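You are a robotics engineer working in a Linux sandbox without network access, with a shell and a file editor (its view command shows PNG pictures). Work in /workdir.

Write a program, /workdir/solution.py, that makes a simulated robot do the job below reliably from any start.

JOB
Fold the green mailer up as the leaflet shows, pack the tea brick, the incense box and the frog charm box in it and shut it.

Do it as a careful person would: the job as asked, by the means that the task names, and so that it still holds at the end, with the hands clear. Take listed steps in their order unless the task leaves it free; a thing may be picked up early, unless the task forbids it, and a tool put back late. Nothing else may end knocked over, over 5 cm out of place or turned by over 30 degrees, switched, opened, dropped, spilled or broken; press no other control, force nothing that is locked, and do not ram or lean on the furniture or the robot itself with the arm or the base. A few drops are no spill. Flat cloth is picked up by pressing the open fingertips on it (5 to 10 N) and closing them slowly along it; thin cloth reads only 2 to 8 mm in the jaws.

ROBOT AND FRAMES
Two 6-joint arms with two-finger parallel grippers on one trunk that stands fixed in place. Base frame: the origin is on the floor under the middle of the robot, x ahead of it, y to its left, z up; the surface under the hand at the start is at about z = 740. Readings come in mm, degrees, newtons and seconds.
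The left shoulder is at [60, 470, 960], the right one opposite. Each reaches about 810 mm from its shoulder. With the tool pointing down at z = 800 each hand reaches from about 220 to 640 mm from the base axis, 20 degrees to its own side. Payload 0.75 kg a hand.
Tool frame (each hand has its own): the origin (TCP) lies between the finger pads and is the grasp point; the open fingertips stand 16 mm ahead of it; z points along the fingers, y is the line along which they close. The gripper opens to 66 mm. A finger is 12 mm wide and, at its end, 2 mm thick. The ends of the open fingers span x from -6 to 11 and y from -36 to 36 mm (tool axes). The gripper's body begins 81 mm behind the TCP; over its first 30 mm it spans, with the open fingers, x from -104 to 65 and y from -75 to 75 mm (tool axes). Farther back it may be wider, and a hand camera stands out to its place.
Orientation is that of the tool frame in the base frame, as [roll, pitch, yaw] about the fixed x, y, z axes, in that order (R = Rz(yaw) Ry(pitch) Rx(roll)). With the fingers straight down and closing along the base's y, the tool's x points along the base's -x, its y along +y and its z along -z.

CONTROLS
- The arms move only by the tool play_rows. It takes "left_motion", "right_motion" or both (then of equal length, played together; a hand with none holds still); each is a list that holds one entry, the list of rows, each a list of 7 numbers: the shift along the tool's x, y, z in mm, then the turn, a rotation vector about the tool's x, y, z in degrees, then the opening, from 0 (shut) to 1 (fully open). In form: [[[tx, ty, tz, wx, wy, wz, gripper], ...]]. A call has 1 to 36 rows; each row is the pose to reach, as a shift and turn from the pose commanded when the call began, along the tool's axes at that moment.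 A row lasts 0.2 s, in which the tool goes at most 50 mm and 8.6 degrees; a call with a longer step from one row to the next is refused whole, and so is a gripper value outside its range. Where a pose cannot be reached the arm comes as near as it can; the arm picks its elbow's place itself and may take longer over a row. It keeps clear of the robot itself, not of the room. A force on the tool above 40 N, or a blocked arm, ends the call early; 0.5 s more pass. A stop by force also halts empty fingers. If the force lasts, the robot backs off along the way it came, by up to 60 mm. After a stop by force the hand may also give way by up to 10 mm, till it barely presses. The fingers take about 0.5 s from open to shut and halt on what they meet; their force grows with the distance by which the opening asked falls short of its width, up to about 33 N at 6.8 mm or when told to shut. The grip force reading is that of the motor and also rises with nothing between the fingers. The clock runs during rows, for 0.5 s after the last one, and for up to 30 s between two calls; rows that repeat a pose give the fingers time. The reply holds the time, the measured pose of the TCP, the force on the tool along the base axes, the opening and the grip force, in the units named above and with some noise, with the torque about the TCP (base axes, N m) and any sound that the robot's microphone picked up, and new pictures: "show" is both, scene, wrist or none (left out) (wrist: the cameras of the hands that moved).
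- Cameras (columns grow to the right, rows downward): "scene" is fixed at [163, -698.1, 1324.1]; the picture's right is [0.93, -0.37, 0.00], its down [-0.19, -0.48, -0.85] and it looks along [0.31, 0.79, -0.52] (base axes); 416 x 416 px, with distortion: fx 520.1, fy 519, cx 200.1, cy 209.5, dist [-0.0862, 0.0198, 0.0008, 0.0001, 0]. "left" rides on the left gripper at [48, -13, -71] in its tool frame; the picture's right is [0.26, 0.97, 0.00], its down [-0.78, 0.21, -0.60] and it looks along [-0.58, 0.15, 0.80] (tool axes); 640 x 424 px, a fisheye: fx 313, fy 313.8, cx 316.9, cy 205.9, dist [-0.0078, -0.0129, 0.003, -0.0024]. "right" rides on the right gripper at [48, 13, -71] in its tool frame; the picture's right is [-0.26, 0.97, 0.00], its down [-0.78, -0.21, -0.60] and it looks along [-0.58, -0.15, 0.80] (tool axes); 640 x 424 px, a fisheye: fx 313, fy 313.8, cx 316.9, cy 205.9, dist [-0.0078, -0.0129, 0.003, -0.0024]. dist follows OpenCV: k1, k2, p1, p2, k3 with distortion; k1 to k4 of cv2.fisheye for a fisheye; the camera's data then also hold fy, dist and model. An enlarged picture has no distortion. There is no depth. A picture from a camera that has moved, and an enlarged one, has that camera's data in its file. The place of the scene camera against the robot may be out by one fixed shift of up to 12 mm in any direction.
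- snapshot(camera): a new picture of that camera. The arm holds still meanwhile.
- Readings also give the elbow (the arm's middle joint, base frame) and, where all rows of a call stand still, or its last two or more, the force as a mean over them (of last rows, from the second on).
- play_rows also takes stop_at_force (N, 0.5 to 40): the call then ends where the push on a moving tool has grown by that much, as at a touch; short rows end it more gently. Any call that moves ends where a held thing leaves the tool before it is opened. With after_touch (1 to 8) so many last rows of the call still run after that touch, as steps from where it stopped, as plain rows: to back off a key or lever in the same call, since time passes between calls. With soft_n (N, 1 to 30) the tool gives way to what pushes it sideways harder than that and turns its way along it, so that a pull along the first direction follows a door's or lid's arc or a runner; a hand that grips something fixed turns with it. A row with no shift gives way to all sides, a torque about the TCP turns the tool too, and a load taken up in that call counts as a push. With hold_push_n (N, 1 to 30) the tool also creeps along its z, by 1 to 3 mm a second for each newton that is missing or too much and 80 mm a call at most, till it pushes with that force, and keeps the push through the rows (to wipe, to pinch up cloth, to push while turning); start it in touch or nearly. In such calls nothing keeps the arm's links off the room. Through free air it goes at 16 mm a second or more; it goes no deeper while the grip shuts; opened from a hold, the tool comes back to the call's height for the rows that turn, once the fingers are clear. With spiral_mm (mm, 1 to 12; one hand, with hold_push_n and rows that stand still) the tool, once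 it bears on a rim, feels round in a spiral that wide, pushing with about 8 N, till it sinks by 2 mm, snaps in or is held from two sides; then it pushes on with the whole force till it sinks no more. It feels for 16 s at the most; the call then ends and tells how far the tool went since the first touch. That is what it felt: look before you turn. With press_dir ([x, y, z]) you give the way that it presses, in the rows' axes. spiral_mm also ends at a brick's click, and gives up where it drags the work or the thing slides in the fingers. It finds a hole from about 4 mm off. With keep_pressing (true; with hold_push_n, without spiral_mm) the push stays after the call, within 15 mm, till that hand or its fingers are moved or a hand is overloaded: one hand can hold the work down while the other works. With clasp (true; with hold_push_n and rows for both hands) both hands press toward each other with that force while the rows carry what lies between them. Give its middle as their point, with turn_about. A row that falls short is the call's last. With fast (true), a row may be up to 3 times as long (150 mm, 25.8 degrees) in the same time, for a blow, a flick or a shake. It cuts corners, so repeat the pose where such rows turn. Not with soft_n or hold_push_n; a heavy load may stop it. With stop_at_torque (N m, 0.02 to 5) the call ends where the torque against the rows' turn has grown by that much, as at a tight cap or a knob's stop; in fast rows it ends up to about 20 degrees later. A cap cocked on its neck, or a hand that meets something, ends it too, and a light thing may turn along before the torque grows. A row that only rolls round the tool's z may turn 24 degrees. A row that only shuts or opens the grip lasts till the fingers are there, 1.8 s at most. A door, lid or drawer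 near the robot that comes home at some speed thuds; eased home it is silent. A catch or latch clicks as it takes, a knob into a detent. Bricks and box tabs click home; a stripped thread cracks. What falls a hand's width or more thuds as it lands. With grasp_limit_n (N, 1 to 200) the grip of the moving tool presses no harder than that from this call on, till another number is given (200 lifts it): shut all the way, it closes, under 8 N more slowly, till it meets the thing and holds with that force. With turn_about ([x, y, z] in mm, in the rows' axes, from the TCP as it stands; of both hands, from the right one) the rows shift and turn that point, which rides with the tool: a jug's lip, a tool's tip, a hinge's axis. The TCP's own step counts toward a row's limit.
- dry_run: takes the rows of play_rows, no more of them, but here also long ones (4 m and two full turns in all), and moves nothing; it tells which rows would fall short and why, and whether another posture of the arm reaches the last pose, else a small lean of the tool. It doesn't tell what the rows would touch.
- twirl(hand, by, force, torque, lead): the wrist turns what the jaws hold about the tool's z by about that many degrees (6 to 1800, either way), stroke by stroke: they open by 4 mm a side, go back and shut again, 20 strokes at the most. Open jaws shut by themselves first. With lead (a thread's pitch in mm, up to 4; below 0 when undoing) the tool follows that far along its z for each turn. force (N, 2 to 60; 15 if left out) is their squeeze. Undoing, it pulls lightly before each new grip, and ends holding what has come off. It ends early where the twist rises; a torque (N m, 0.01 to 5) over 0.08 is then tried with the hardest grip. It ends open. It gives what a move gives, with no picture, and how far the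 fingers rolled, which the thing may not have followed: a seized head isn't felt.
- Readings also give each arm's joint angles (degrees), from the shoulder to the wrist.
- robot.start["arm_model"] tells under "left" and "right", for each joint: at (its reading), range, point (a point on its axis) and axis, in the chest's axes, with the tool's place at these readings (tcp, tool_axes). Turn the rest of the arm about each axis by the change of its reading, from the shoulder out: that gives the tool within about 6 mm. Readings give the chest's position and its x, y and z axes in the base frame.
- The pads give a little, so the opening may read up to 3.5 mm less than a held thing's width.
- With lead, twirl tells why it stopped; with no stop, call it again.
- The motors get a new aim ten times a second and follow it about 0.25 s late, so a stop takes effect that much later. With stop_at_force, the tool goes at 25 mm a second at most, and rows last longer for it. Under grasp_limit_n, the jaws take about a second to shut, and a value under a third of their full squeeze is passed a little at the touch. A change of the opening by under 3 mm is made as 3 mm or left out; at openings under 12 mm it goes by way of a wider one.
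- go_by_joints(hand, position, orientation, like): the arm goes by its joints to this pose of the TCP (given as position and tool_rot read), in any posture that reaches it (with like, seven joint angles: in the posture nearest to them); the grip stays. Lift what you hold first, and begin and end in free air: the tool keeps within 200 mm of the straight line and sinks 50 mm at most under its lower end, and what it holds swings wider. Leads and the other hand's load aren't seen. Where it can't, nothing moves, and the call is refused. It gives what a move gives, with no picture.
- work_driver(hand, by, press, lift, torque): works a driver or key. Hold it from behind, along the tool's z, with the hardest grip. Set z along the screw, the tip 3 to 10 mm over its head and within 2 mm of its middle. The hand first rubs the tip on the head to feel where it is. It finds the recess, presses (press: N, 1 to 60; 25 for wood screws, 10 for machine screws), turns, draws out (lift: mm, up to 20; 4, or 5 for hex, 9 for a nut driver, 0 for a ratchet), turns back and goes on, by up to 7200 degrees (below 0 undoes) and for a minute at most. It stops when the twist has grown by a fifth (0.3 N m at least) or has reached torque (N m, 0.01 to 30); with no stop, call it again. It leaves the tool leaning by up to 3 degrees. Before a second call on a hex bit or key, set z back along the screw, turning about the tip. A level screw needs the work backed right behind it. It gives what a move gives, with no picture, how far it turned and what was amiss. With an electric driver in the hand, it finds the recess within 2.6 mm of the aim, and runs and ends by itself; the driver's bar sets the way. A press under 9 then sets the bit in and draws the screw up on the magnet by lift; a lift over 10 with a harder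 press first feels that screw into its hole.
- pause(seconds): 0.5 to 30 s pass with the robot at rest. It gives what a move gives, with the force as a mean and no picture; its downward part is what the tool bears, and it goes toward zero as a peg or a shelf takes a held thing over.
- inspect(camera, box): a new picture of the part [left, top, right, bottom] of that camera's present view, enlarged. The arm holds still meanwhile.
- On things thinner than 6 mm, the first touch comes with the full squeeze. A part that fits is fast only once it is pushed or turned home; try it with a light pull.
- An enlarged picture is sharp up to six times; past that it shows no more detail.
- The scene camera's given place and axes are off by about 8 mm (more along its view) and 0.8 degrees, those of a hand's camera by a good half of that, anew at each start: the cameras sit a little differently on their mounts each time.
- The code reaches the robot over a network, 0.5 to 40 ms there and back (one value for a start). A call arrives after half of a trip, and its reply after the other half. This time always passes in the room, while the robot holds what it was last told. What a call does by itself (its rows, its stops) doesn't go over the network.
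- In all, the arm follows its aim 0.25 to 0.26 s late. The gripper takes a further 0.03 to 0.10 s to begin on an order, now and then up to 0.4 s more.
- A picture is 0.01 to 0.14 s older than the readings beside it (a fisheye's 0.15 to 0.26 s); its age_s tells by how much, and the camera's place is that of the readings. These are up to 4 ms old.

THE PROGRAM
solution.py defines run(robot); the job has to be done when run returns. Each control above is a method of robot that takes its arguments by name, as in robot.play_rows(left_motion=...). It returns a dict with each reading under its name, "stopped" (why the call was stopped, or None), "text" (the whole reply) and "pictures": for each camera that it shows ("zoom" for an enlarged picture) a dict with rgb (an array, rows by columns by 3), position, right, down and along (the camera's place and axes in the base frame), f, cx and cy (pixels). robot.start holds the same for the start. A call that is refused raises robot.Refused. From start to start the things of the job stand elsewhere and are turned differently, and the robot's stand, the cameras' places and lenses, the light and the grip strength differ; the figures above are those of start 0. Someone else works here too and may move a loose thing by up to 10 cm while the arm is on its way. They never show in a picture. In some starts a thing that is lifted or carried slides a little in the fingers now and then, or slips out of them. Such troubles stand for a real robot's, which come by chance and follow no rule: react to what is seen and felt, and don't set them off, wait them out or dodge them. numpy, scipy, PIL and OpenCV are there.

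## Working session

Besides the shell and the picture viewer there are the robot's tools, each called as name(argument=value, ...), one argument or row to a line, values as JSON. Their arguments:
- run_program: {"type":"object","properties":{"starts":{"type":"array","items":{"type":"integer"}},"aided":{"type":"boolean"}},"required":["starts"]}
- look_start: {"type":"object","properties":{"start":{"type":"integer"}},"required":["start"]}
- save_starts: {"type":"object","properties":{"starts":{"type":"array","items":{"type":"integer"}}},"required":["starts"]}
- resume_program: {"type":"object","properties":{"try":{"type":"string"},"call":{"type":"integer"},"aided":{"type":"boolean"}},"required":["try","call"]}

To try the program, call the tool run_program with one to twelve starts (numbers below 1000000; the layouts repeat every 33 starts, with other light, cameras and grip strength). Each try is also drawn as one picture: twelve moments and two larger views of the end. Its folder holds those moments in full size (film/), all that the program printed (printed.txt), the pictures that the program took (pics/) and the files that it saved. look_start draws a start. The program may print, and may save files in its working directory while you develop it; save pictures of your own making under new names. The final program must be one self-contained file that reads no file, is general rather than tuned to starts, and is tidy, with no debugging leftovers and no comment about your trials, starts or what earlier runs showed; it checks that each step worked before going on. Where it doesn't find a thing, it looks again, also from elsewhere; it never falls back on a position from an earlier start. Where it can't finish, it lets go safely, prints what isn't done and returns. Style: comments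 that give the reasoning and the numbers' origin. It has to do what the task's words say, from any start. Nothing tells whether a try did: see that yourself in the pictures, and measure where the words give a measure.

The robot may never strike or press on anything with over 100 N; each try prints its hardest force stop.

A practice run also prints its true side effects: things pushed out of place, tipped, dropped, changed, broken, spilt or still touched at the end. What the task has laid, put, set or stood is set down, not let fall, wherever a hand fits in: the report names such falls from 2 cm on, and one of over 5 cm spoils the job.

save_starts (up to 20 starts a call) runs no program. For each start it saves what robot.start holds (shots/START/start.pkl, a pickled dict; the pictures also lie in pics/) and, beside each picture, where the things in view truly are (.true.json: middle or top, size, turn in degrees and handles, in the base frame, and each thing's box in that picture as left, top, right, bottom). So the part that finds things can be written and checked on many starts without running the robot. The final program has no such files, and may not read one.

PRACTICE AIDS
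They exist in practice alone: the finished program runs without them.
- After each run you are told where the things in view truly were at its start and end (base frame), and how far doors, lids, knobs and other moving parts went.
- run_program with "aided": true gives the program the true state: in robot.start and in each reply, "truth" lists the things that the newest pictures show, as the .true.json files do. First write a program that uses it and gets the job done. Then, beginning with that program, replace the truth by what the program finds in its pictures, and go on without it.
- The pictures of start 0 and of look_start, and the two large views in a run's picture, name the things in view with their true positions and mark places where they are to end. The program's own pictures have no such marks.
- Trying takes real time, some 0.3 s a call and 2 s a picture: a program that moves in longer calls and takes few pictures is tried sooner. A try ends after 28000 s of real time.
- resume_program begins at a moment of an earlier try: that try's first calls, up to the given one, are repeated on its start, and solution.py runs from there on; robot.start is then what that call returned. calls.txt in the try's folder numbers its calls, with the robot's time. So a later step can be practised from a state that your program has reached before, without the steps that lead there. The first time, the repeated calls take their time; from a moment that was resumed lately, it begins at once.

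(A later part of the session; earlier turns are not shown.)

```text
truly, at the end (base frame, mm): green mailer left wall top middle [418.0, 86.0, 808.0], turned to 94.9 degrees (shut 90.0, open 0.0); green mailer right wall top middle [398.0, -83.0, 808.0], turned to 90.7 degrees (shut 90.0, open 0.0); green mailer left outer wall middle [418.0, 90.0, 775.0], turned to 89.6 degrees (shut 90.0, open 0.0); green mailer left lid wing middle [418.0, 76.0, 782.0], turned to 94.6 degrees (shut 90.0, open 0.0); green mailer left inner wall middle [417.0, 83.0, 775.0], turned to 84.5 degrees (shut 90.0, open 0.0); green mailer right outer wall middle [398.0, -86.0, 775.0], turned to 89.6 degrees (shut 90.0, open 0.0); green mailer right lid wing middle [401.0, -75.0, 782.0], turned to 89.1 degrees (shut 90.0, open 0.0); green mailer right inner wall middle [399.0, -79.0, 776.0], turned to 88.7 degrees (shut 90.0, open 0.0); green mailer lid middle [408.0, 2.0, 806.0], turned to 91.5 degrees (shut 90.0, open 0.0); green mailer front wall middle [357.0, 8.0, 775.0], turned to 89.2 degrees (shut 90.0, open 0.0); white mug lid middle [295.0, 440.0, 755.0], turned -90.0 degrees; green mailer back wall middle [457.0, -4.0, 775.0], turned to 91.1 degrees (shut 90.0, open 0.0); clear cover middle [440.0, 515.0, 796.0], turned -90.0 degrees; steel infuser middle [295.0, 530.0, 760.0], turned -90.0 degrees; small teal cup middle [400.0, -550.0, 759.0], turned -90.0 degrees; small yellow cup middle [310.0, -550.0, 759.0], turned -90.0 degrees
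truly, parts that move: green mailer left back ear turns from 90 (shut) to 0 (open) degrees: 0 at the start, -28.7 to 171.4 on the way, 89.5 at the end; green mailer left outer wall turns from 90 (shut) to 0 (open) degrees: -0 at the start, -0 to 90.4 on the way, 89.6 at the end; green mailer left wall top turns from 90 (shut) to 0 (open) degrees: -0 at the start, -0.6 to 112.4 on the way, 94.9 at the end; green mailer left inner wall turns from 90 (shut) to 0 (open) degrees: -0 at the start, -0 to 112.3 on the way, 84.5 at the end; green mailer left lid wing turns from 90 (shut) to 0 (open) degrees: 0 at the start, 0 to 172 on the way, 94.6 at the end; green mailer back wall turns from 90 (shut) to 0 (open) degrees: -0 at the start, -0 to 149.1 on the way, 91.1 at the end; green mailer left front ear turns from 90 (shut) to 0 (open) degrees: -0 at the start, -27.2 to 172 on the way, 89.4 at the end; green mailer lid turns from 90 (shut) to 0 (open) degrees: -0 at the start, -3.1 to 91.5 on the way, 91.5 at the end
The mailer is folded, packed and shut.

start 280: the program ran to its end; ended at 1947 s after 657 calls; force stops 0; side effects: none; picture: runs/132_start280/film.png
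truly, at the start (base frame, mm): green mailer middle [330.0, -129.0, 741.0], turned -86.0 degrees; tea brick middle [437.0, 205.0, 748.0], turned -101.0 degrees; green mailer inside top [334.0, -129.0, 743.0], turned -86.0 degrees; incense box middle [341.0, -417.0, 748.0], turned -5.0 degrees; frog charm box middle [468.0, -385.0, 748.0], turned -30.0 degrees; green mailer left wall top middle [318.0, 29.0, 741.0], turned to -0.0 degrees (shut 90.0, open 0.0); green mailer left outer wall middle [321.0, -8.0, 741.0], turned to -0.0 degrees (shut 90.0, open 0.0); green mailer left back ear middle [404.0, -16.0, 741.0], turned to 0.0 degrees (shut 90.0, open 0.0); green mailer left inner wall middle [315.0, 65.0, 741.0], turned to -0.0 degrees (shut 90.0, open 0.0); green mailer left front ear middle [240.0, -29.0, 741.0], turned to -0.0 degrees (shut 90.0, open 0.0); green mailer left lid wing middle [488.0, -15.0, 741.0], turned to 0.0 degrees (shut 90.0, open 0.0); green mailer back wall middle [414.0, -123.0, 741.0], turned to -0.0 degrees (shut 90.0, open 0.0); green mailer front wall middle [247.0, -136.0, 741.0], turned to 0.0 degrees (shut 90.0, open 0.0); green mailer right inner wall middle [345.0, -323.0, 741.0], turned to -0.0 degrees (shut 90.0, open 0.0); green mailer lid middle [496.0, -116.0, 741.0], turned to -0.0 degrees (shut 90.0, open 0.0); small teal cup middle [400.0, -550.0, 759.0], turned -90.0 degrees
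truly, at the end (base frame, mm): green mailer right wall top middle [400.0, -89.0, 808.0], turned to 94.8 degrees (shut 90.0, open 0.0); green mailer left wall top middle [393.0, 81.0, 808.0], turned to 94.9 degrees (shut 90.0, open 0.0); green mailer right outer wall middle [400.0, -93.0, 775.0], turned to 89.6 degrees (shut 90.0, open 0.0); green mailer right lid wing middle [401.0, -80.0, 782.0], turned to 91.3 degrees (shut 90.0, open 0.0); green mailer right inner wall middle [400.0, -85.0, 775.0], turned to 84.6 degrees (shut 90.0, open 0.0); green mailer left outer wall middle [392.0, 84.0, 775.0], turned to 89.6 degrees (shut 90.0, open 0.0); green mailer left lid wing middle [395.0, 72.0, 782.0], turned to 90.9 degrees (shut 90.0, open 0.0); green mailer left inner wall middle [393.0, 77.0, 775.0], turned to 84.5 degrees (shut 90.0, open 0.0); green mailer lid middle [396.0, -4.0, 806.0], turned to 91.5 degrees (shut 90.0, open 0.0); green mailer front wall middle [345.0, -6.0, 775.0], turned to 89.2 degrees (shut 90.0, open 0.0); green mailer tuck flap middle [348.0, -6.0, 774.0], turned to 88.1 degrees (shut 90.0, open 0.0); green mailer back wall middle [446.0, -2.0, 775.0], turned to 91.1 degrees (shut 90.0, open 0.0); white mug lid middle [295.0, 440.0, 755.0], turned -90.0 degrees; clear cover middle [440.0, 515.0, 796.0], turned -90.0 degrees; steel infuser middle [295.0, 530.0, 760.0], turned -90.0 degrees; small teal cup middle [400.0, -550.0, 759.0], turned -90.0 degrees
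truly, parts that move: green mailer left wall top turns from 90 (shut) to 0 (open) degrees: -0 at the start, -0.7 to 116.6 on the way, 94.9 at the end; green mailer left outer wall turns from 90 (shut) to 0 (open) degrees: -0 at the start, -0 to 90.4 on the way, 89.6 at the end; green mailer left back ear turns from 90 (shut) to 0 (open) degrees: 0 at the start, -28.6 to 171.9 on the way, 89.5 at the end; green mailer left inner wall turns from 90 (shut) to 0 (open) degrees: -0 at the start, -0 to 112.6 on the way, 84.5 at the end; green mailer left front ear turns from 90 (shut) to 0 (open) degrees: -0 at the start, -29.6 to 171.9 on the way, 89.4 at the end; green mailer left lid wing turns from 90 (shut) to 0 (open) degrees: 0 at the start, 0 to 168.2 on the way, 90.9 at the end; green mailer back wall turns from 90 (shut) to 0 (open) degrees: -0 at the start, -0 to 149.1 on the way, 91.1 at the end; green mailer front wall turns from 90 (shut) to 0 (open) degrees: 0 at the start, 0 to 149.5 on the way, 89.2 at the end
The mailer is folded, packed and shut.

start 151: the program ran to its end; ended at 2083 s after 707 calls; force stops 0; side effects: none; picture: runs/132_start151/film.png
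truly, at the start (base frame, mm): green mailer middle [334.0, 112.0, 741.0], turned -82.0 degrees; tea brick middle [537.0, 318.0, 748.0], turned 61.0 degrees; green mailer inside top [338.0, 112.0, 743.0], turned -82.0 degrees; incense box middle [431.0, -199.0, 748.0], turned 112.0 degrees; frog charm box middle [615.0, -218.0, 748.0], turned 35.0 degrees; green mailer right inner wall middle [362.0, -81.0, 741.0], turned to -0.0 degrees (shut 90.0, open 0.0); green mailer right wall top middle [357.0, -46.0, 741.0], turned to -0.0 degrees (shut 90.0, open 0.0); green mailer right outer wall middle [351.0, -9.0, 741.0], turned to -0.0 degrees (shut 90.0, open 0.0); green mailer right front ear middle [268.0, -6.0, 741.0], turned to -0.0 degrees (shut 90.0, open 0.0); green mailer left outer wall middle [316.0, 232.0, 741.0], turned to -0.0 degrees (shut 90.0, open 0.0); green mailer right back ear middle [431.0, 18.0, 741.0], turned to 0.0 degrees (shut 90.0, open 0.0); green mailer front wall middle [251.0, 100.0, 741.0], turned to 0.0 degrees (shut 90.0, open 0.0); green mailer back wall middle [417.0, 124.0, 741.0], turned to -0.0 degrees (shut 90.0, open 0.0); green mailer left front ear middle [237.0, 206.0, 741.0], turned to -0.0 degrees (shut 90.0, open 0.0); green mailer left back ear middle [400.0, 230.0, 741.0], turned to 0.0 degrees (shut 90.0, open 0.0); green mailer left wall top middle [311.0, 269.0, 741.0], turned to -0.0 degrees (shut 90.0, open 0.0)
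truly, at the end (base frame, mm): green mailer right wall top middle [393.0, -83.0, 808.0], turned to 94.8 degrees (shut 90.0, open 0.0); green mailer left wall top middle [400.0, 87.0, 808.0], turned to 94.9 degrees (shut 90.0, open 0.0); green mailer right outer wall middle [393.0, -87.0, 775.0], turned to 89.6 degrees (shut 90.0, open 0.0); green mailer right lid wing middle [395.0, -74.0, 782.0], turned to 91.7 degrees (shut 90.0, open 0.0); green mailer right inner wall middle [393.0, -79.0, 775.0], turned to 84.6 degrees (shut 90.0, open 0.0); green mailer left outer wall middle [400.0, 90.0, 775.0], turned to 89.6 degrees (shut 90.0, open 0.0); green mailer left lid wing middle [401.0, 78.0, 782.0], turned to 92.1 degrees (shut 90.0, open 0.0); green mailer left inner wall middle [400.0, 83.0, 775.0], turned to 84.5 degrees (shut 90.0, open 0.0); green mailer lid middle [397.0, 2.0, 806.0], turned to 91.5 degrees (shut 90.0, open 0.0); small yellow cup middle [360.0, -400.0, 759.0], turned -90.0 degrees; small teal cup middle [450.0, -400.0, 759.0], turned -90.0 degrees; green mailer front wall middle [346.0, 4.0, 775.0], turned to 89.2 degrees (shut 90.0, open 0.0); green mailer tuck flap middle [349.0, 4.0, 774.0], turned to 88.1 degrees (shut 90.0, open 0.0); green mailer back wall middle [446.0, 0.0, 775.0], turned to 91.1 degrees (shut 90.0, open 0.0); small white cup middle [540.0, -400.0, 759.0], turned -90.0 degrees; stepped side middle [475.0, -490.0, 811.0], turned -90.0 degrees
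truly, parts that move: green mailer right inner wall turns from 90 (shut) to 0 (open) degrees: -0 at the start, -0 to 110.6 on the way, 84.6 at the end; green mailer right wall top turns from 90 (shut) to 0 (open) degrees: -0 at the start, -0.2 to 95.1 on the way, 94.8 at the end; green mailer right outer wall turns from 90 (shut) to 0 (open) degrees: -0 at the start, -0 to 90.4 on the way, 89.6 at the end; green mailer right front ear turns from 90 (shut) to 0 (open) degrees: -0 at the start, -28 to 172 on the way, 89.4 at the end; green mailer left outer wall turns from 90 (shut) to 0 (open) degrees: -0 at the start, -0 to 90.5 on the way, 89.6 at the end; green mailer right back ear turns from 90 (shut) to 0 (open) degrees: 0 at the start, -33 to 169.1 on the way, 89.4 at the end; green mailer front wall turns from 90 (shut) to 0 (open) degrees: 0 at the start, 0 to 149.1 on the way, 89.2 at the end; green mailer back wall turns from 90 (shut) to 0 (open) degrees: -0 at the start, -0 to 150.4 on the way, 91.1 at the end
The mailer is folded, packed and shut.

start 152: the program ran to its end; ended at 2034 s after 703 calls; force stops 0; side effects: none; picture: runs/132_start152/film.png
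truly, at the start (base frame, mm): green mailer middle [243.0, -48.0, 741.0], turned -82.0 degrees; tea brick middle [483.0, 245.0, 748.0], turned -84.0 degrees; green mailer inside top [247.0, -48.0, 743.0], turned -82.0 degrees; incense box middle [467.0, -272.0, 748.0], turned -176.0 degrees; frog charm box middle [383.0, -267.0, 748.0], turned 99.0 degrees; green mailer right back ear middle [339.0, -144.0, 741.0], turned to 0.0 degrees (shut 90.0, open 0.0); green mailer right inner wall middle [269.0, -241.0, 741.0], turned to -0.0 degrees (shut 90.0, open 0.0); green mailer left back ear middle [311.0, 69.0, 741.0], turned to 0.0 degrees (shut 90.0, open 0.0); green mailer right wall top middle [264.0, -206.0, 741.0], turned to -0.0 degrees (shut 90.0, open 0.0); green mailer left outer wall middle [227.0, 73.0, 741.0], turned to -0.0 degrees (shut 90.0, open 0.0); green mailer right lid wing middle [421.0, -127.0, 741.0], turned to 0.0 degrees (shut 90.0, open 0.0); green mailer right outer wall middle [259.0, -169.0, 741.0], turned to -0.0 degrees (shut 90.0, open 0.0); green mailer left wall top middle [222.0, 109.0, 741.0], turned to -0.0 degrees (shut 90.0, open 0.0); green mailer left inner wall middle [218.0, 145.0, 741.0], turned to -0.0 degrees (shut 90.0, open 0.0); green mailer back wall middle [327.0, -37.0, 741.0], turned to -0.0 degrees (shut 90.0, open 0.0); green mailer left lid wing middle [394.0, 74.0, 741.0], turned to 0.0 degrees (shut 90.0, open 0.0)
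truly, at the end (base frame, mm): green mailer left wall top middle [404.0, 92.0, 808.0], turned to 94.9 degrees (shut 90.0, open 0.0); green mailer right wall top middle [405.0, -78.0, 809.0], turned to 89.9 degrees (shut 90.0, open 0.0); green mailer left outer wall middle [404.0, 96.0, 775.0], turned to 89.6 degrees (shut 90.0, open 0.0); green mailer right outer wall middle [405.0, -82.0, 775.0], turned to 89.6 degrees (shut 90.0, open 0.0); green mailer left lid wing middle [406.0, 84.0, 782.0], turned to 91.0 degrees (shut 90.0, open 0.0); green mailer right lid wing middle [407.0, -69.0, 782.0], turned to 91.8 degrees (shut 90.0, open 0.0); green mailer right inner wall middle [405.0, -74.0, 776.0], turned to 89.5 degrees (shut 90.0, open 0.0); green mailer left inner wall middle [404.0, 88.0, 775.0], turned to 84.5 degrees (shut 90.0, open 0.0); green mailer lid middle [405.0, 7.0, 806.0], turned to 91.5 degrees (shut 90.0, open 0.0); green mailer front wall middle [353.0, 7.0, 775.0], turned to 89.2 degrees (shut 90.0, open 0.0); green mailer tuck flap middle [356.0, 7.0, 774.0], turned to 88.1 degrees (shut 90.0, open 0.0); green mailer back wall middle [454.0, 7.0, 775.0], turned to 91.1 degrees (shut 90.0, open 0.0); small teal cup middle [400.0, -450.0, 759.0], turned -90.0 degrees; small yellow cup middle [310.0, -450.0, 759.0], turned -90.0 degrees; small white cup middle [490.0, -450.0, 759.0], turned -90.0 degrees; stepped side middle [425.0, -540.0, 811.0], turned -90.0 degrees
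truly, parts that move: green mailer right back ear turns from 90 (shut) to 0 (open) degrees: 0 at the start, -28.8 to 171.7 on the way, 89.4 at the end; green mailer right inner wall turns from 90 (shut) to 0 (open) degrees: -0 at the start, -0 to 110.4 on the way, 89.5 at the end; green mailer left back ear turns from 90 (shut) to 0 (open) degrees: 0 at the start, -28.8 to 167.7 on the way, 89.4 at the end; green mailer right wall top turns from 90 (shut) to 0 (open) degrees: -0 at the start, -0.2 to 98.9 on the way, 89.9 at the end; green mailer left outer wall turns from 90 (shut) to 0 (open) degrees: -0 at the start, -0 to 90.4 on the way, 89.6 at the end; green mailer right lid wing turns from 90 (shut) to 0 (open) degrees: 0 at the start, 0 to 170.1 on the way, 91.8 at the end; green mailer right outer wall turns from 90 (shut) to 0 (open) degrees: -0 at the start, -0.6 to 90.4 on the way, 89.6 at the end; green mailer left wall top turns from 90 (shut) to 0 (open) degrees: -0 at the start, -0.6 to 113.1 on the way, 94.9 at the end
The mailer is folded, packed and shut.

start 153: the program ran to its end; ended at 1986 s after 689 calls; force stops 0; side effects: none; picture: runs/132_start153/film.png
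truly, at the start (base frame, mm): green mailer middle [312.0, 102.0, 741.0], turned -119.0 degrees; tea brick middle [530.0, 280.0, 748.0], turned 147.0 degrees; green mailer inside top [315.0, 100.0, 743.0], turned -119.0 degrees; incense box middle [390.0, -233.0, 748.0], turned -118.0 degrees; frog charm box middle [506.0, -215.0, 748.0], turned -59.0 degrees; green mailer right back ear middle [332.0, -32.0, 741.0], turned to 0.0 degrees (shut 90.0, open 0.0); green mailer right lid wing middle [408.0, -67.0, 741.0], turned to 0.0 degrees (shut 90.0, open 0.0); green mailer right wall top middle [235.0, -38.0, 741.0], turned to -0.0 degrees (shut 90.0, open 0.0); green mailer right outer wall middle [253.0, -5.0, 741.0], turned to -0.0 degrees (shut 90.0, open 0.0); green mailer right inner wall middle [218.0, -69.0, 741.0], turned to -0.0 degrees (shut 90.0, open 0.0); green mailer back wall middle [385.0, 61.0, 741.0], turned to -0.0 degrees (shut 90.0, open 0.0); green mailer lid middle [457.0, 21.0, 741.0], turned to -0.0 degrees (shut 90.0, open 0.0); green mailer front wall middle [238.0, 142.0, 741.0], turned to 0.0 degrees (shut 90.0, open 0.0); green mailer left outer wall middle [370.0, 208.0, 741.0], turned to -0.0 degrees (shut 90.0, open 0.0); green mailer left back ear middle [435.0, 156.0, 741.0], turned to 0.0 degrees (shut 90.0, open 0.0); green mailer left front ear middle [291.0, 235.0, 741.0], turned to -0.0 degrees (shut 90.0, open 0.0)
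truly, at the end (base frame, mm): green mailer right wall top middle [404.0, -89.0, 808.0], turned to 94.9 degrees (shut 90.0, open 0.0); green mailer left wall top middle [396.0, 82.0, 808.0], turned to 90.9 degrees (shut 90.0, open 0.0); green mailer right outer wall middle [404.0, -92.0, 775.0], turned to 89.6 degrees (shut 90.0, open 0.0); green mailer right lid wing middle [406.0, -78.0, 782.0], turned to 94.2 degrees (shut 90.0, open 0.0); green mailer right inner wall middle [404.0, -85.0, 775.0], turned to 84.5 degrees (shut 90.0, open 0.0); green mailer left outer wall middle [396.0, 85.0, 775.0], turned to 89.6 degrees (shut 90.0, open 0.0); green mailer left lid wing middle [399.0, 74.0, 782.0], turned to 89.2 degrees (shut 90.0, open 0.0); green mailer left inner wall middle [397.0, 78.0, 776.0], turned to 88.5 degrees (shut 90.0, open 0.0); green mailer lid middle [401.0, -3.0, 806.0], turned to 91.5 degrees (shut 90.0, open 0.0); green mailer front wall middle [349.0, -6.0, 775.0], turned to 89.2 degrees (shut 90.0, open 0.0); green mailer tuck flap middle [352.0, -6.0, 774.0], turned to 88.1 degrees (shut 90.0, open 0.0); green mailer back wall middle [450.0, -1.0, 775.0], turned to 91.1 degrees (shut 90.0, open 0.0); small yellow cup middle [310.0, -450.0, 759.0], turned -90.0 degrees; small teal cup middle [400.0, -450.0, 759.0], turned -90.0 degrees; small white cup middle [490.0, -450.0, 759.0], turned -90.0 degrees; stepped side middle [425.0, -540.0, 811.0], turned -90.0 degrees
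truly, parts that move: green mailer right back ear turns from 90 (shut) to 0 (open) degrees: 0 at the start, -35.4 to 168.1 on the way, 89.5 at the end; green mailer right lid wing turns from 90 (shut) to 0 (open) degrees: 0 at the start, 0 to 172 on the way, 94.2 at the end; green mailer right wall top turns from 90 (shut) to 0 (open) degrees: -0 at the start, -0.3 to 109.2 on the way, 94.9 at the end; green mailer right outer wall turns from 90 (shut) to 0 (open) degrees: -0 at the start, -0 to 90.4 on the way, 89.6 at the end; green mailer right inner wall turns from 90 (shut) to 0 (open) degrees: -0 at the start, -0 to 109 on the way, 84.5 at the end; green mailer back wall turns from 90 (shut) to 0 (open) degrees: -0 at the start, -0 to 150.9 on the way, 91.1 at the end; green mailer lid turns from 90 (shut) to 0 (open) degrees: -0 at the start, -2.8 to 91.5 on the way, 91.5 at the end; green mailer front wall turns from 90 (shut) to 0 (open) degrees: 0 at the start, 0 to 149.2 on the way, 89.2 at the end
A setback in setting the frog charm box aside: a move was cut short: stopped in row 11 (right hand): the held thing left the tool; the commanded pose is now the measured one.
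The mailer is folded, packed and shut.

start 154: the program ran to its end; ended at 2045 s after 700 calls; force stops 0; side effects: none; picture: runs/132_start154/film.png
truly, at the start (base frame, mm): green mailer middle [340.0, 6.0, 741.0], turned -85.0 degrees; tea brick middle [444.0, 275.0, 748.0], turned 142.0 degrees; green mailer inside top [344.0, 7.0, 743.0], turned -85.0 degrees; incense box middle [358.0, -316.0, 748.0], turned 128.0 degrees; frog charm box middle [476.0, -252.0, 748.0], turned 73.0 degrees; green mailer right inner wall middle [358.0, -188.0, 741.0], turned to -0.0 degrees (shut 90.0, open 0.0); green mailer right wall top middle [354.0, -152.0, 741.0], turned to -0.0 degrees (shut 90.0, open 0.0); green mailer left outer wall middle [329.0, 128.0, 741.0], turned to -0.0 degrees (shut 90.0, open 0.0); green mailer left back ear middle [413.0, 120.0, 741.0], turned to 0.0 degrees (shut 90.0, open 0.0); green mailer left wall top middle [326.0, 164.0, 741.0], turned to -0.0 degrees (shut 90.0, open 0.0); green mailer right outer wall middle [351.0, -115.0, 741.0], turned to -0.0 degrees (shut 90.0, open 0.0); green mailer left front ear middle [248.0, 106.0, 741.0], turned to -0.0 degrees (shut 90.0, open 0.0); green mailer back wall middle [424.0, 14.0, 741.0], turned to -0.0 degrees (shut 90.0, open 0.0); green mailer right back ear middle [432.0, -93.0, 741.0], turned to 0.0 degrees (shut 90.0, open 0.0); green mailer front wall middle [257.0, -1.0, 741.0], turned to 0.0 degrees (shut 90.0, open 0.0); green mailer left inner wall middle [323.0, 200.0, 741.0], turned to -0.0 degrees (shut 90.0, open 0.0)
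truly, at the end (base frame, mm): green mailer left wall top middle [400.0, 94.0, 808.0], turned to 94.8 degrees (shut 90.0, open 0.0); green mailer right wall top middle [391.0, -76.0, 809.0], turned to 90.2 degrees (shut 90.0, open 0.0); green mailer right outer wall middle [390.0, -80.0, 775.0], turned to 89.6 degrees (shut 90.0, open 0.0); green mailer left outer wall middle [400.0, 97.0, 775.0], turned to 89.6 degrees (shut 90.0, open 0.0); green mailer left lid wing middle [401.0, 84.0, 782.0], turned to 93.9 degrees (shut 90.0, open 0.0); green mailer right lid wing middle [393.0, -67.0, 782.0], turned to 92.4 degrees (shut 90.0, open 0.0); green mailer right inner wall middle [391.0, -73.0, 776.0], turned to 89.2 degrees (shut 90.0, open 0.0); green mailer left inner wall middle [400.0, 90.0, 775.0], turned to 84.5 degrees (shut 90.0, open 0.0); green mailer lid middle [396.0, 9.0, 806.0], turned to 91.5 degrees (shut 90.0, open 0.0); green mailer front wall middle [344.0, 12.0, 775.0], turned to 89.2 degrees (shut 90.0, open 0.0); green mailer tuck flap middle [347.0, 11.0, 774.0], turned to 88.1 degrees (shut 90.0, open 0.0); green mailer back wall middle [445.0, 6.0, 775.0], turned to 91.1 degrees (shut 90.0, open 0.0); small yellow cup middle [360.0, -500.0, 759.0], turned -90.0 degrees; white mug lid middle [345.0, 490.0, 755.0], turned -90.0 degrees; small teal cup middle [450.0, -500.0, 759.0], turned -90.0 degrees; small white cup middle [540.0, -500.0, 759.0], turned -90.0 degrees
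truly, parts that move: green mailer right inner wall turns from 90 (shut) to 0 (open) degrees: -0 at the start, -0 to 110.9 on the way, 89.2 at the end; green mailer right wall top turns from 90 (shut) to 0 (open) degrees: -0 at the start, -0.2 to 99 on the way, 90.2 at the end; green mailer left outer wall turns from 90 (shut) to 0 (open) degrees: -0 at the start, -0 to 90.4 on the way, 89.6 at the end; green mailer left back ear turns from 90 (shut) to 0 (open) degrees: 0 at the start, -30.2 to 172 on the way, 89.5 at the end; green mailer left wall top turns from 90 (shut) to 0 (open) degrees: -0 at the start, -0.3 to 109.9 on the way, 94.8 at the end; green mailer right outer wall turns from 90 (shut) to 0 (open) degrees: -0 at the start, -0.1 to 90.4 on the way, 89.6 at the end; green mailer left front ear turns from 90 (shut) to 0 (open) degrees: -0 at the start, -28.2 to 172 on the way, 89.4 at the end; green mailer back wall turns from 90 (shut) to 0 (open) degrees: -0 at the start, -0 to 149.5 on the way, 91.1 at the end
The mailer is folded, packed and shut.

start 156: the program ran to its end; ended at 2089 s after 721 calls; force stops 0; side effects: none; picture: runs/132_start156/film.png
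truly, at the start (base frame, mm): green mailer middle [339.0, 6.0, 741.0], turned -117.0 degrees; tea brick middle [572.0, 203.0, 748.0], turned -3.0 degrees; green mailer inside top [343.0, 5.0, 743.0], turned -117.0 degrees; incense box middle [509.0, -306.0, 748.0], turned 166.0 degrees; frog charm box middle [409.0, -312.0, 748.0], turned -116.0 degrees; green mailer left front ear middle [313.0, 139.0, 741.0], turned to -0.0 degrees (shut 90.0, open 0.0); green mailer left outer wall middle [394.0, 115.0, 741.0], turned to -0.0 degrees (shut 90.0, open 0.0); green mailer left wall top middle [410.0, 148.0, 741.0], turned to -0.0 degrees (shut 90.0, open 0.0); green mailer front wall middle [264.0, 44.0, 741.0], turned to 0.0 degrees (shut 90.0, open 0.0); green mailer left inner wall middle [427.0, 180.0, 741.0], turned to -0.0 degrees (shut 90.0, open 0.0); green mailer left back ear middle [461.0, 65.0, 741.0], turned to 0.0 degrees (shut 90.0, open 0.0); green mailer right back ear middle [364.0, -126.0, 741.0], turned to 0.0 degrees (shut 90.0, open 0.0); green mailer right lid wing middle [441.0, -159.0, 741.0], turned to 0.0 degrees (shut 90.0, open 0.0); green mailer back wall middle [414.0, -31.0, 741.0], turned to -0.0 degrees (shut 90.0, open 0.0); green mailer right inner wall middle [251.0, -168.0, 741.0], turned to -0.0 degrees (shut 90.0, open 0.0); green mailer right wall top middle [267.0, -135.0, 741.0], turned to -0.0 degrees (shut 90.0, open 0.0)
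truly, at the end (base frame, mm): green mailer left wall top middle [392.0, 89.0, 808.0], turned to 94.7 degrees (shut 90.0, open 0.0); green mailer right wall top middle [392.0, -81.0, 809.0], turned to 90.1 degrees (shut 90.0, open 0.0); green mailer left outer wall middle [392.0, 92.0, 775.0], turned to 89.6 degrees (shut 90.0, open 0.0); green mailer left lid wing middle [394.0, 79.0, 782.0], turned to 93.5 degrees (shut 90.0, open 0.0); green mailer right outer wall middle [392.0, -85.0, 775.0], turned to 89.6 degrees (shut 90.0, open 0.0); green mailer left inner wall middle [392.0, 85.0, 775.0], turned to 84.7 degrees (shut 90.0, open 0.0); green mailer right lid wing middle [394.0, -73.0, 782.0], turned to 91.0 degrees (shut 90.0, open 0.0); green mailer right inner wall middle [392.0, -78.0, 776.0], turned to 89.3 degrees (shut 90.0, open 0.0); green mailer lid middle [392.0, 4.0, 806.0], turned to 91.5 degrees (shut 90.0, open 0.0); green mailer front wall middle [341.0, 4.0, 775.0], turned to 89.2 degrees (shut 90.0, open 0.0); green mailer tuck flap middle [344.0, 4.0, 774.0], turned to 88.1 degrees (shut 90.0, open 0.0); green mailer back wall middle [442.0, 4.0, 775.0], turned to 91.1 degrees (shut 90.0, open 0.0); white mug lid middle [345.0, 490.0, 755.0], turned -90.0 degrees; small yellow cup middle [360.0, -500.0, 759.0], turned -90.0 degrees; small teal cup middle [450.0, -500.0, 759.0], turned -90.0 degrees; small white cup middle [540.0, -500.0, 759.0], turned -90.0 degrees
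truly, parts that move: green mailer left front ear turns from 90 (shut) to 0 (open) degrees: -0 at the start, -28.7 to 171.9 on the way, 89.5 at the end; green mailer left outer wall turns from 90 (shut) to 0 (open) degrees: -0 at the start, -0 to 90.4 on the way, 89.6 at the end; green mailer left wall top turns from 90 (shut) to 0 (open) degrees: -0 at the start, -0.7 to 115.9 on the way, 94.7 at the end; green mailer front wall turns from 90 (shut) to 0 (open) degrees: 0 at the start, 0 to 149.4 on the way, 89.2 at the end; green mailer left inner wall turns from 90 (shut) to 0 (open) degrees: -0 at the start, -0 to 111.7 on the way, 84.7 at the end; green mailer left back ear turns from 90 (shut) to 0 (open) degrees: 0 at the start, -31.1 to 171.8 on the way, 89.5 at the end; green mailer right back ear turns from 90 (shut) to 0 (open) degrees: 0 at the start, -31.1 to 170 on the way, 89.4 at the end; green mailer right lid wing turns from 90 (shut) to 0 (open) degrees: 0 at the start, 0 to 170.8 on the way, 91 at the end
A setback in packing the incense box: a move was cut short: stopped in row 12 (right hand): the held thing left the tool; the commanded pose is now the measured one.
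The mailer is folded, packed and shut.

start 157: the program ran to its end; ended at 1976 s after 679 calls; force stops 0; side effects: none; picture: runs/132_start157/film.png
truly, at the start (base frame, mm): green mailer middle [298.0, 32.0, 741.0], turned -69.0 degrees; tea brick middle [406.0, 322.0, 748.0], turned -40.0 degrees; green mailer inside top [302.0, 33.0, 743.0], turned -69.0 degrees; incense box middle [542.0, -233.0, 748.0], turned 124.0 degrees; frog charm box middle [325.0, -260.0, 748.0], turned 68.0 degrees; green mailer left lid wing middle [416.0, 186.0, 741.0], turned to 0.0 degrees (shut 90.0, open 0.0); green mailer left back ear middle [336.0, 161.0, 741.0], turned to 0.0 degrees (shut 90.0, open 0.0); green mailer back wall middle [376.0, 62.0, 741.0], turned to -0.0 degrees (shut 90.0, open 0.0); green mailer lid middle [453.0, 92.0, 741.0], turned to -0.0 degrees (shut 90.0, open 0.0); green mailer left outer wall middle [254.0, 145.0, 741.0], turned to -0.0 degrees (shut 90.0, open 0.0); green mailer left wall top middle [240.0, 180.0, 741.0], turned to -0.0 degrees (shut 90.0, open 0.0); green mailer tuck flap middle [526.0, 120.0, 741.0], turned to -0.0 degrees (shut 90.0, open 0.0); green mailer left inner wall middle [227.0, 213.0, 741.0], turned to -0.0 degrees (shut 90.0, open 0.0); green mailer right lid wing middle [489.0, -3.0, 741.0], turned to 0.0 degrees (shut 90.0, open 0.0); green mailer right back ear middle [414.0, -38.0, 741.0], turned to 0.0 degrees (shut 90.0, open 0.0); green mailer left front ear middle [182.0, 102.0, 741.0], turned to -0.0 degrees (shut 90.0, open 0.0)
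truly, at the end (base frame, mm): green mailer left wall top middle [395.0, 82.0, 808.0], turned to 94.8 degrees (shut 90.0, open 0.0); green mailer right wall top middle [396.0, -88.0, 808.0], turned to 94.7 degrees (shut 90.0, open 0.0); green mailer left outer wall middle [395.0, 85.0, 775.0], turned to 89.6 degrees (shut 90.0, open 0.0); green mailer left lid wing middle [397.0, 72.0, 782.0], turned to 93.4 degrees (shut 90.0, open 0.0); green mailer right outer wall middle [396.0, -92.0, 775.0], turned to 89.6 degrees (shut 90.0, open 0.0); green mailer left inner wall middle [395.0, 78.0, 775.0], turned to 84.6 degrees (shut 90.0, open 0.0); green mailer right lid wing middle [398.0, -79.0, 782.0], turned to 93.1 degrees (shut 90.0, open 0.0); green mailer right inner wall middle [396.0, -85.0, 775.0], turned to 84.7 degrees (shut 90.0, open 0.0); green mailer lid middle [395.0, -3.0, 806.0], turned to 91.5 degrees (shut 90.0, open 0.0); green mailer front wall middle [344.0, -4.0, 775.0], turned to 89.2 degrees (shut 90.0, open 0.0); green mailer tuck flap middle [347.0, -4.0, 774.0], turned to 88.1 degrees (shut 90.0, open 0.0); green mailer back wall middle [445.0, -3.0, 775.0], turned to 91.1 degrees (shut 90.0, open 0.0); white mug lid middle [295.0, 490.0, 755.0], turned -90.0 degrees; small teal cup middle [400.0, -500.0, 759.0], turned -90.0 degrees; small yellow cup middle [310.0, -500.0, 759.0], turned -90.0 degrees; small white cup middle [490.0, -500.0, 759.0], turned -90.0 degrees
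truly, parts that move: green mailer left lid wing turns from 90 (shut) to 0 (open) degrees: 0 at the start, 0 to 170.4 on the way, 93.4 at the end; green mailer left back ear turns from 90 (shut) to 0 (open) degrees: 0 at the start, -32.5 to 172 on the way, 89.5 at the end; green mailer back wall turns from 90 (shut) to 0 (open) degrees: -0 at the start, -0 to 150.1 on the way, 91.1 at the end; green mailer lid turns from 90 (shut) to 0 (open) degrees: -0 at the start, -2.5 to 91.5 on the way, 91.5 at the end; green mailer left outer wall turns from 90 (shut) to 0 (open) degrees: -0 at the start, -0 to 90.4 on the way, 89.6 at the end; green mailer left wall top turns from 90 (shut) to 0 (open) degrees: -0 at the start, -0.2 to 111.9 on the way, 94.8 at the end; green mailer tuck flap turns from 90 (shut) to 0 (open) degrees: -0 at the start, -17.6 to 128.3 on the way, 88.1 at the end; green mailer left inner wall turns from 90 (shut) to 0 (open) degrees: -0 at the start, -0 to 112 on the way, 84.6 at the end
The mailer is folded, packed and shut.

start 159: the program ran to its end; ended at 1947 s after 674 calls; force stops 0; side effects: none; picture: runs/132_start159/film.png
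truly, at the start (base frame, mm): green mailer middle [345.0, -12.0, 741.0], turned -78.0 degrees; tea brick middle [569.0, 204.0, 748.0], turned 139.0 degrees; green mailer inside top [349.0, -11.0, 743.0], turned -78.0 degrees; incense box middle [384.0, -419.0, 748.0], turned 80.0 degrees; frog charm box middle [473.0, -331.0, 748.0], turned -123.0 degrees; green mailer right inner wall middle [387.0, -202.0, 741.0], turned to -0.0 degrees (shut 90.0, open 0.0); green mailer right wall top middle [379.0, -167.0, 741.0], turned to -0.0 degrees (shut 90.0, open 0.0); green mailer front wall middle [263.0, -30.0, 741.0], turned to 0.0 degrees (shut 90.0, open 0.0); green mailer left front ear middle [242.0, 75.0, 741.0], turned to -0.0 degrees (shut 90.0, open 0.0); small teal cup middle [450.0, -550.0, 759.0], turned -90.0 degrees; green mailer left outer wall middle [319.0, 107.0, 741.0], turned to -0.0 degrees (shut 90.0, open 0.0); small yellow cup middle [360.0, -550.0, 759.0], turned -90.0 degrees; green mailer right outer wall middle [371.0, -131.0, 741.0], turned to -0.0 degrees (shut 90.0, open 0.0); green mailer left wall top middle [311.0, 143.0, 741.0], turned to -0.0 degrees (shut 90.0, open 0.0); small white cup middle [540.0, -550.0, 759.0], turned -90.0 degrees; green mailer back wall middle [427.0, 6.0, 741.0], turned to -0.0 degrees (shut 90.0, open 0.0)
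truly, at the end (base frame, mm): green mailer right wall top middle [395.0, -86.0, 808.0], turned to 94.7 degrees (shut 90.0, open 0.0); green mailer left wall top middle [394.0, 85.0, 808.0], turned to 94.9 degrees (shut 90.0, open 0.0); green mailer right outer wall middle [395.0, -89.0, 775.0], turned to 89.6 degrees (shut 90.0, open 0.0); green mailer left outer wall middle [394.0, 88.0, 775.0], turned to 89.6 degrees (shut 90.0, open 0.0); green mailer right lid wing middle [397.0, -76.0, 782.0], turned to 93.1 degrees (shut 90.0, open 0.0); green mailer left lid wing middle [396.0, 77.0, 782.0], turned to 90.2 degrees (shut 90.0, open 0.0); green mailer right inner wall middle [395.0, -82.0, 775.0], turned to 84.7 degrees (shut 90.0, open 0.0); green mailer left inner wall middle [394.0, 81.0, 775.0], turned to 84.5 degrees (shut 90.0, open 0.0); green mailer lid middle [395.0, 0.0, 806.0], turned to 91.5 degrees (shut 90.0, open 0.0); green mailer front wall middle [343.0, -1.0, 775.0], turned to 89.2 degrees (shut 90.0, open 0.0); green mailer tuck flap middle [346.0, -1.0, 774.0], turned to 88.1 degrees (shut 90.0, open 0.0); green mailer back wall middle [444.0, 0.0, 775.0], turned to 91.1 degrees (shut 90.0, open 0.0); white mug lid middle [345.0, 440.0, 755.0], turned -90.0 degrees; clear cover middle [490.0, 515.0, 796.0], turned -90.0 degrees; steel infuser middle [345.0, 530.0, 760.0], turned -90.0 degrees; small yellow cup middle [360.0, -550.0, 759.0], turned -90.0 degrees
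truly, parts that move: green mailer right inner wall turns from 90 (shut) to 0 (open) degrees: -0 at the start, -0 to 114.7 on the way, 84.7 at the end; green mailer right wall top turns from 90 (shut) to 0 (open) degrees: -0 at the start, -0.2 to 102.6 on the way, 94.7 at the end; green mailer front wall turns from 90 (shut) to 0 (open) degrees: 0 at the start, 0 to 149.4 on the way, 89.2 at the end; green mailer left front ear turns from 90 (shut) to 0 (open) degrees: -0 at the start, -29.3 to 171.1 on the way, 89.4 at the end; green mailer left outer wall turns from 90 (shut) to 0 (open) degrees: -0 at the start, -0 to 90.4 on the way, 89.6 at the end; green mailer right outer wall turns from 90 (shut) to 0 (open) degrees: -0 at the start, -0 to 90.4 on the way, 89.6 at the end; green mailer left wall top turns from 90 (shut) to 0 (open) degrees: -0 at the start, -0.2 to 108.7 on the way, 94.9 at the end; green mailer back wall turns from 90 (shut) to 0 (open) degrees: -0 at the start, -0 to 149.3 on the way, 91.1 at the end
The mailer is folded, packed and shut.

start 160: the program ran to its end; ended at 1962 s after 674 calls; force stops 0; side effects: none; picture: runs/132_start160/film.png
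truly, at the start (base frame, mm): green mailer middle [334.0, 52.0, 741.0], turned -88.0 degrees; tea brick middle [481.0, 293.0, 748.0], turned -70.0 degrees; green mailer inside top [338.0, 52.0, 743.0], turned -88.0 degrees; incense box middle [513.0, -136.0, 748.0], turned 24.0 degrees; frog charm box middle [485.0, -242.0, 748.0], turned 136.0 degrees; green mailer left outer wall middle [329.0, 174.0, 741.0], turned to -0.0 degrees (shut 90.0, open 0.0); green mailer left wall top middle [327.0, 211.0, 741.0], turned to -0.0 degrees (shut 90.0, open 0.0); green mailer left back ear middle [412.0, 162.0, 741.0], turned to 0.0 degrees (shut 90.0, open 0.0); green mailer left front ear middle [247.0, 155.0, 741.0], turned to -0.0 degrees (shut 90.0, open 0.0); green mailer left inner wall middle [326.0, 246.0, 741.0], turned to -0.0 degrees (shut 90.0, open 0.0); green mailer back wall middle [418.0, 55.0, 741.0], turned to -0.0 degrees (shut 90.0, open 0.0); green mailer front wall middle [250.0, 48.0, 741.0], turned to 0.0 degrees (shut 90.0, open 0.0); green mailer right wall top middle [341.0, -107.0, 741.0], turned to -0.0 degrees (shut 90.0, open 0.0); green mailer right inner wall middle [343.0, -143.0, 741.0], turned to -0.0 degrees (shut 90.0, open 0.0); green mailer right outer wall middle [339.0, -70.0, 741.0], turned to -0.0 degrees (shut 90.0, open 0.0); green mailer left lid wing middle [495.0, 160.0, 741.0], turned to 0.0 degrees (shut 90.0, open 0.0)
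truly, at the end (base frame, mm): green mailer left wall top middle [407.0, 74.0, 809.0], turned to 89.5 degrees (shut 90.0, open 0.0); green mailer right wall top middle [408.0, -96.0, 808.0], turned to 94.8 degrees (shut 90.0, open 0.0); green mailer left outer wall middle [407.0, 78.0, 775.0], turned to 89.6 degrees (shut 90.0, open 0.0); green mailer left lid wing middle [409.0, 65.0, 782.0], turned to 91.8 degrees (shut 90.0, open 0.0); green mailer left inner wall middle [407.0, 71.0, 776.0], turned to 89.9 degrees (shut 90.0, open 0.0); green mailer right outer wall middle [408.0, -99.0, 775.0], turned to 89.6 degrees (shut 90.0, open 0.0); green mailer right lid wing middle [409.0, -86.0, 782.0], turned to 93.8 degrees (shut 90.0, open 0.0); green mailer right inner wall middle [408.0, -92.0, 775.0], turned to 84.6 degrees (shut 90.0, open 0.0); green mailer lid middle [408.0, -11.0, 806.0], turned to 91.5 degrees (shut 90.0, open 0.0); green mailer front wall middle [356.0, -11.0, 775.0], turned to 89.2 degrees (shut 90.0, open 0.0); green mailer tuck flap middle [359.0, -11.0, 774.0], turned to 88.1 degrees (shut 90.0, open 0.0); green mailer back wall middle [457.0, -11.0, 775.0], turned to 91.1 degrees (shut 90.0, open 0.0); small teal cup middle [400.0, -450.0, 759.0], turned -90.0 degrees; small yellow cup middle [310.0, -450.0, 759.0], turned -90.0 degrees; small white cup middle [490.0, -450.0, 759.0], turned -90.0 degrees; stepped side middle [425.0, -540.0, 811.0], turned -90.0 degrees
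truly, parts that move: green mailer left outer wall turns from 90 (shut) to 0 (open) degrees: -0 at the start, -0.1 to 90.4 on the way, 89.6 at the end; green mailer left wall top turns from 90 (shut) to 0 (open) degrees: -0 at the start, -0.5 to 94.2 on the way, 89.5 at the end; green mailer left back ear turns from 90 (shut) to 0 (open) degrees: 0 at the start, -34.2 to 172 on the way, 89.5 at the end; green mailer left front ear turns from 90 (shut) to 0 (open) degrees: -0 at the start, -29.2 to 171.1 on the way, 89.4 at the end; green mailer left inner wall turns from 90 (shut) to 0 (open) degrees: -0 at the start, -0 to 112.4 on the way, 89.9 at the end; green mailer back wall turns from 90 (shut) to 0 (open) degrees: -0 at the start, -0 to 150.6 on the way, 91.1 at the end; green mailer front wall turns from 90 (shut) to 0 (open) degrees: 0 at the start, 0 to 149.4 on the way, 89.2 at the end; green mailer right wall top turns from 90 (shut) to 0 (open) degrees: -0 at the start, -0.2 to 98.9 on the way, 94.8 at the end
The mailer is folded, packed and shut.
```

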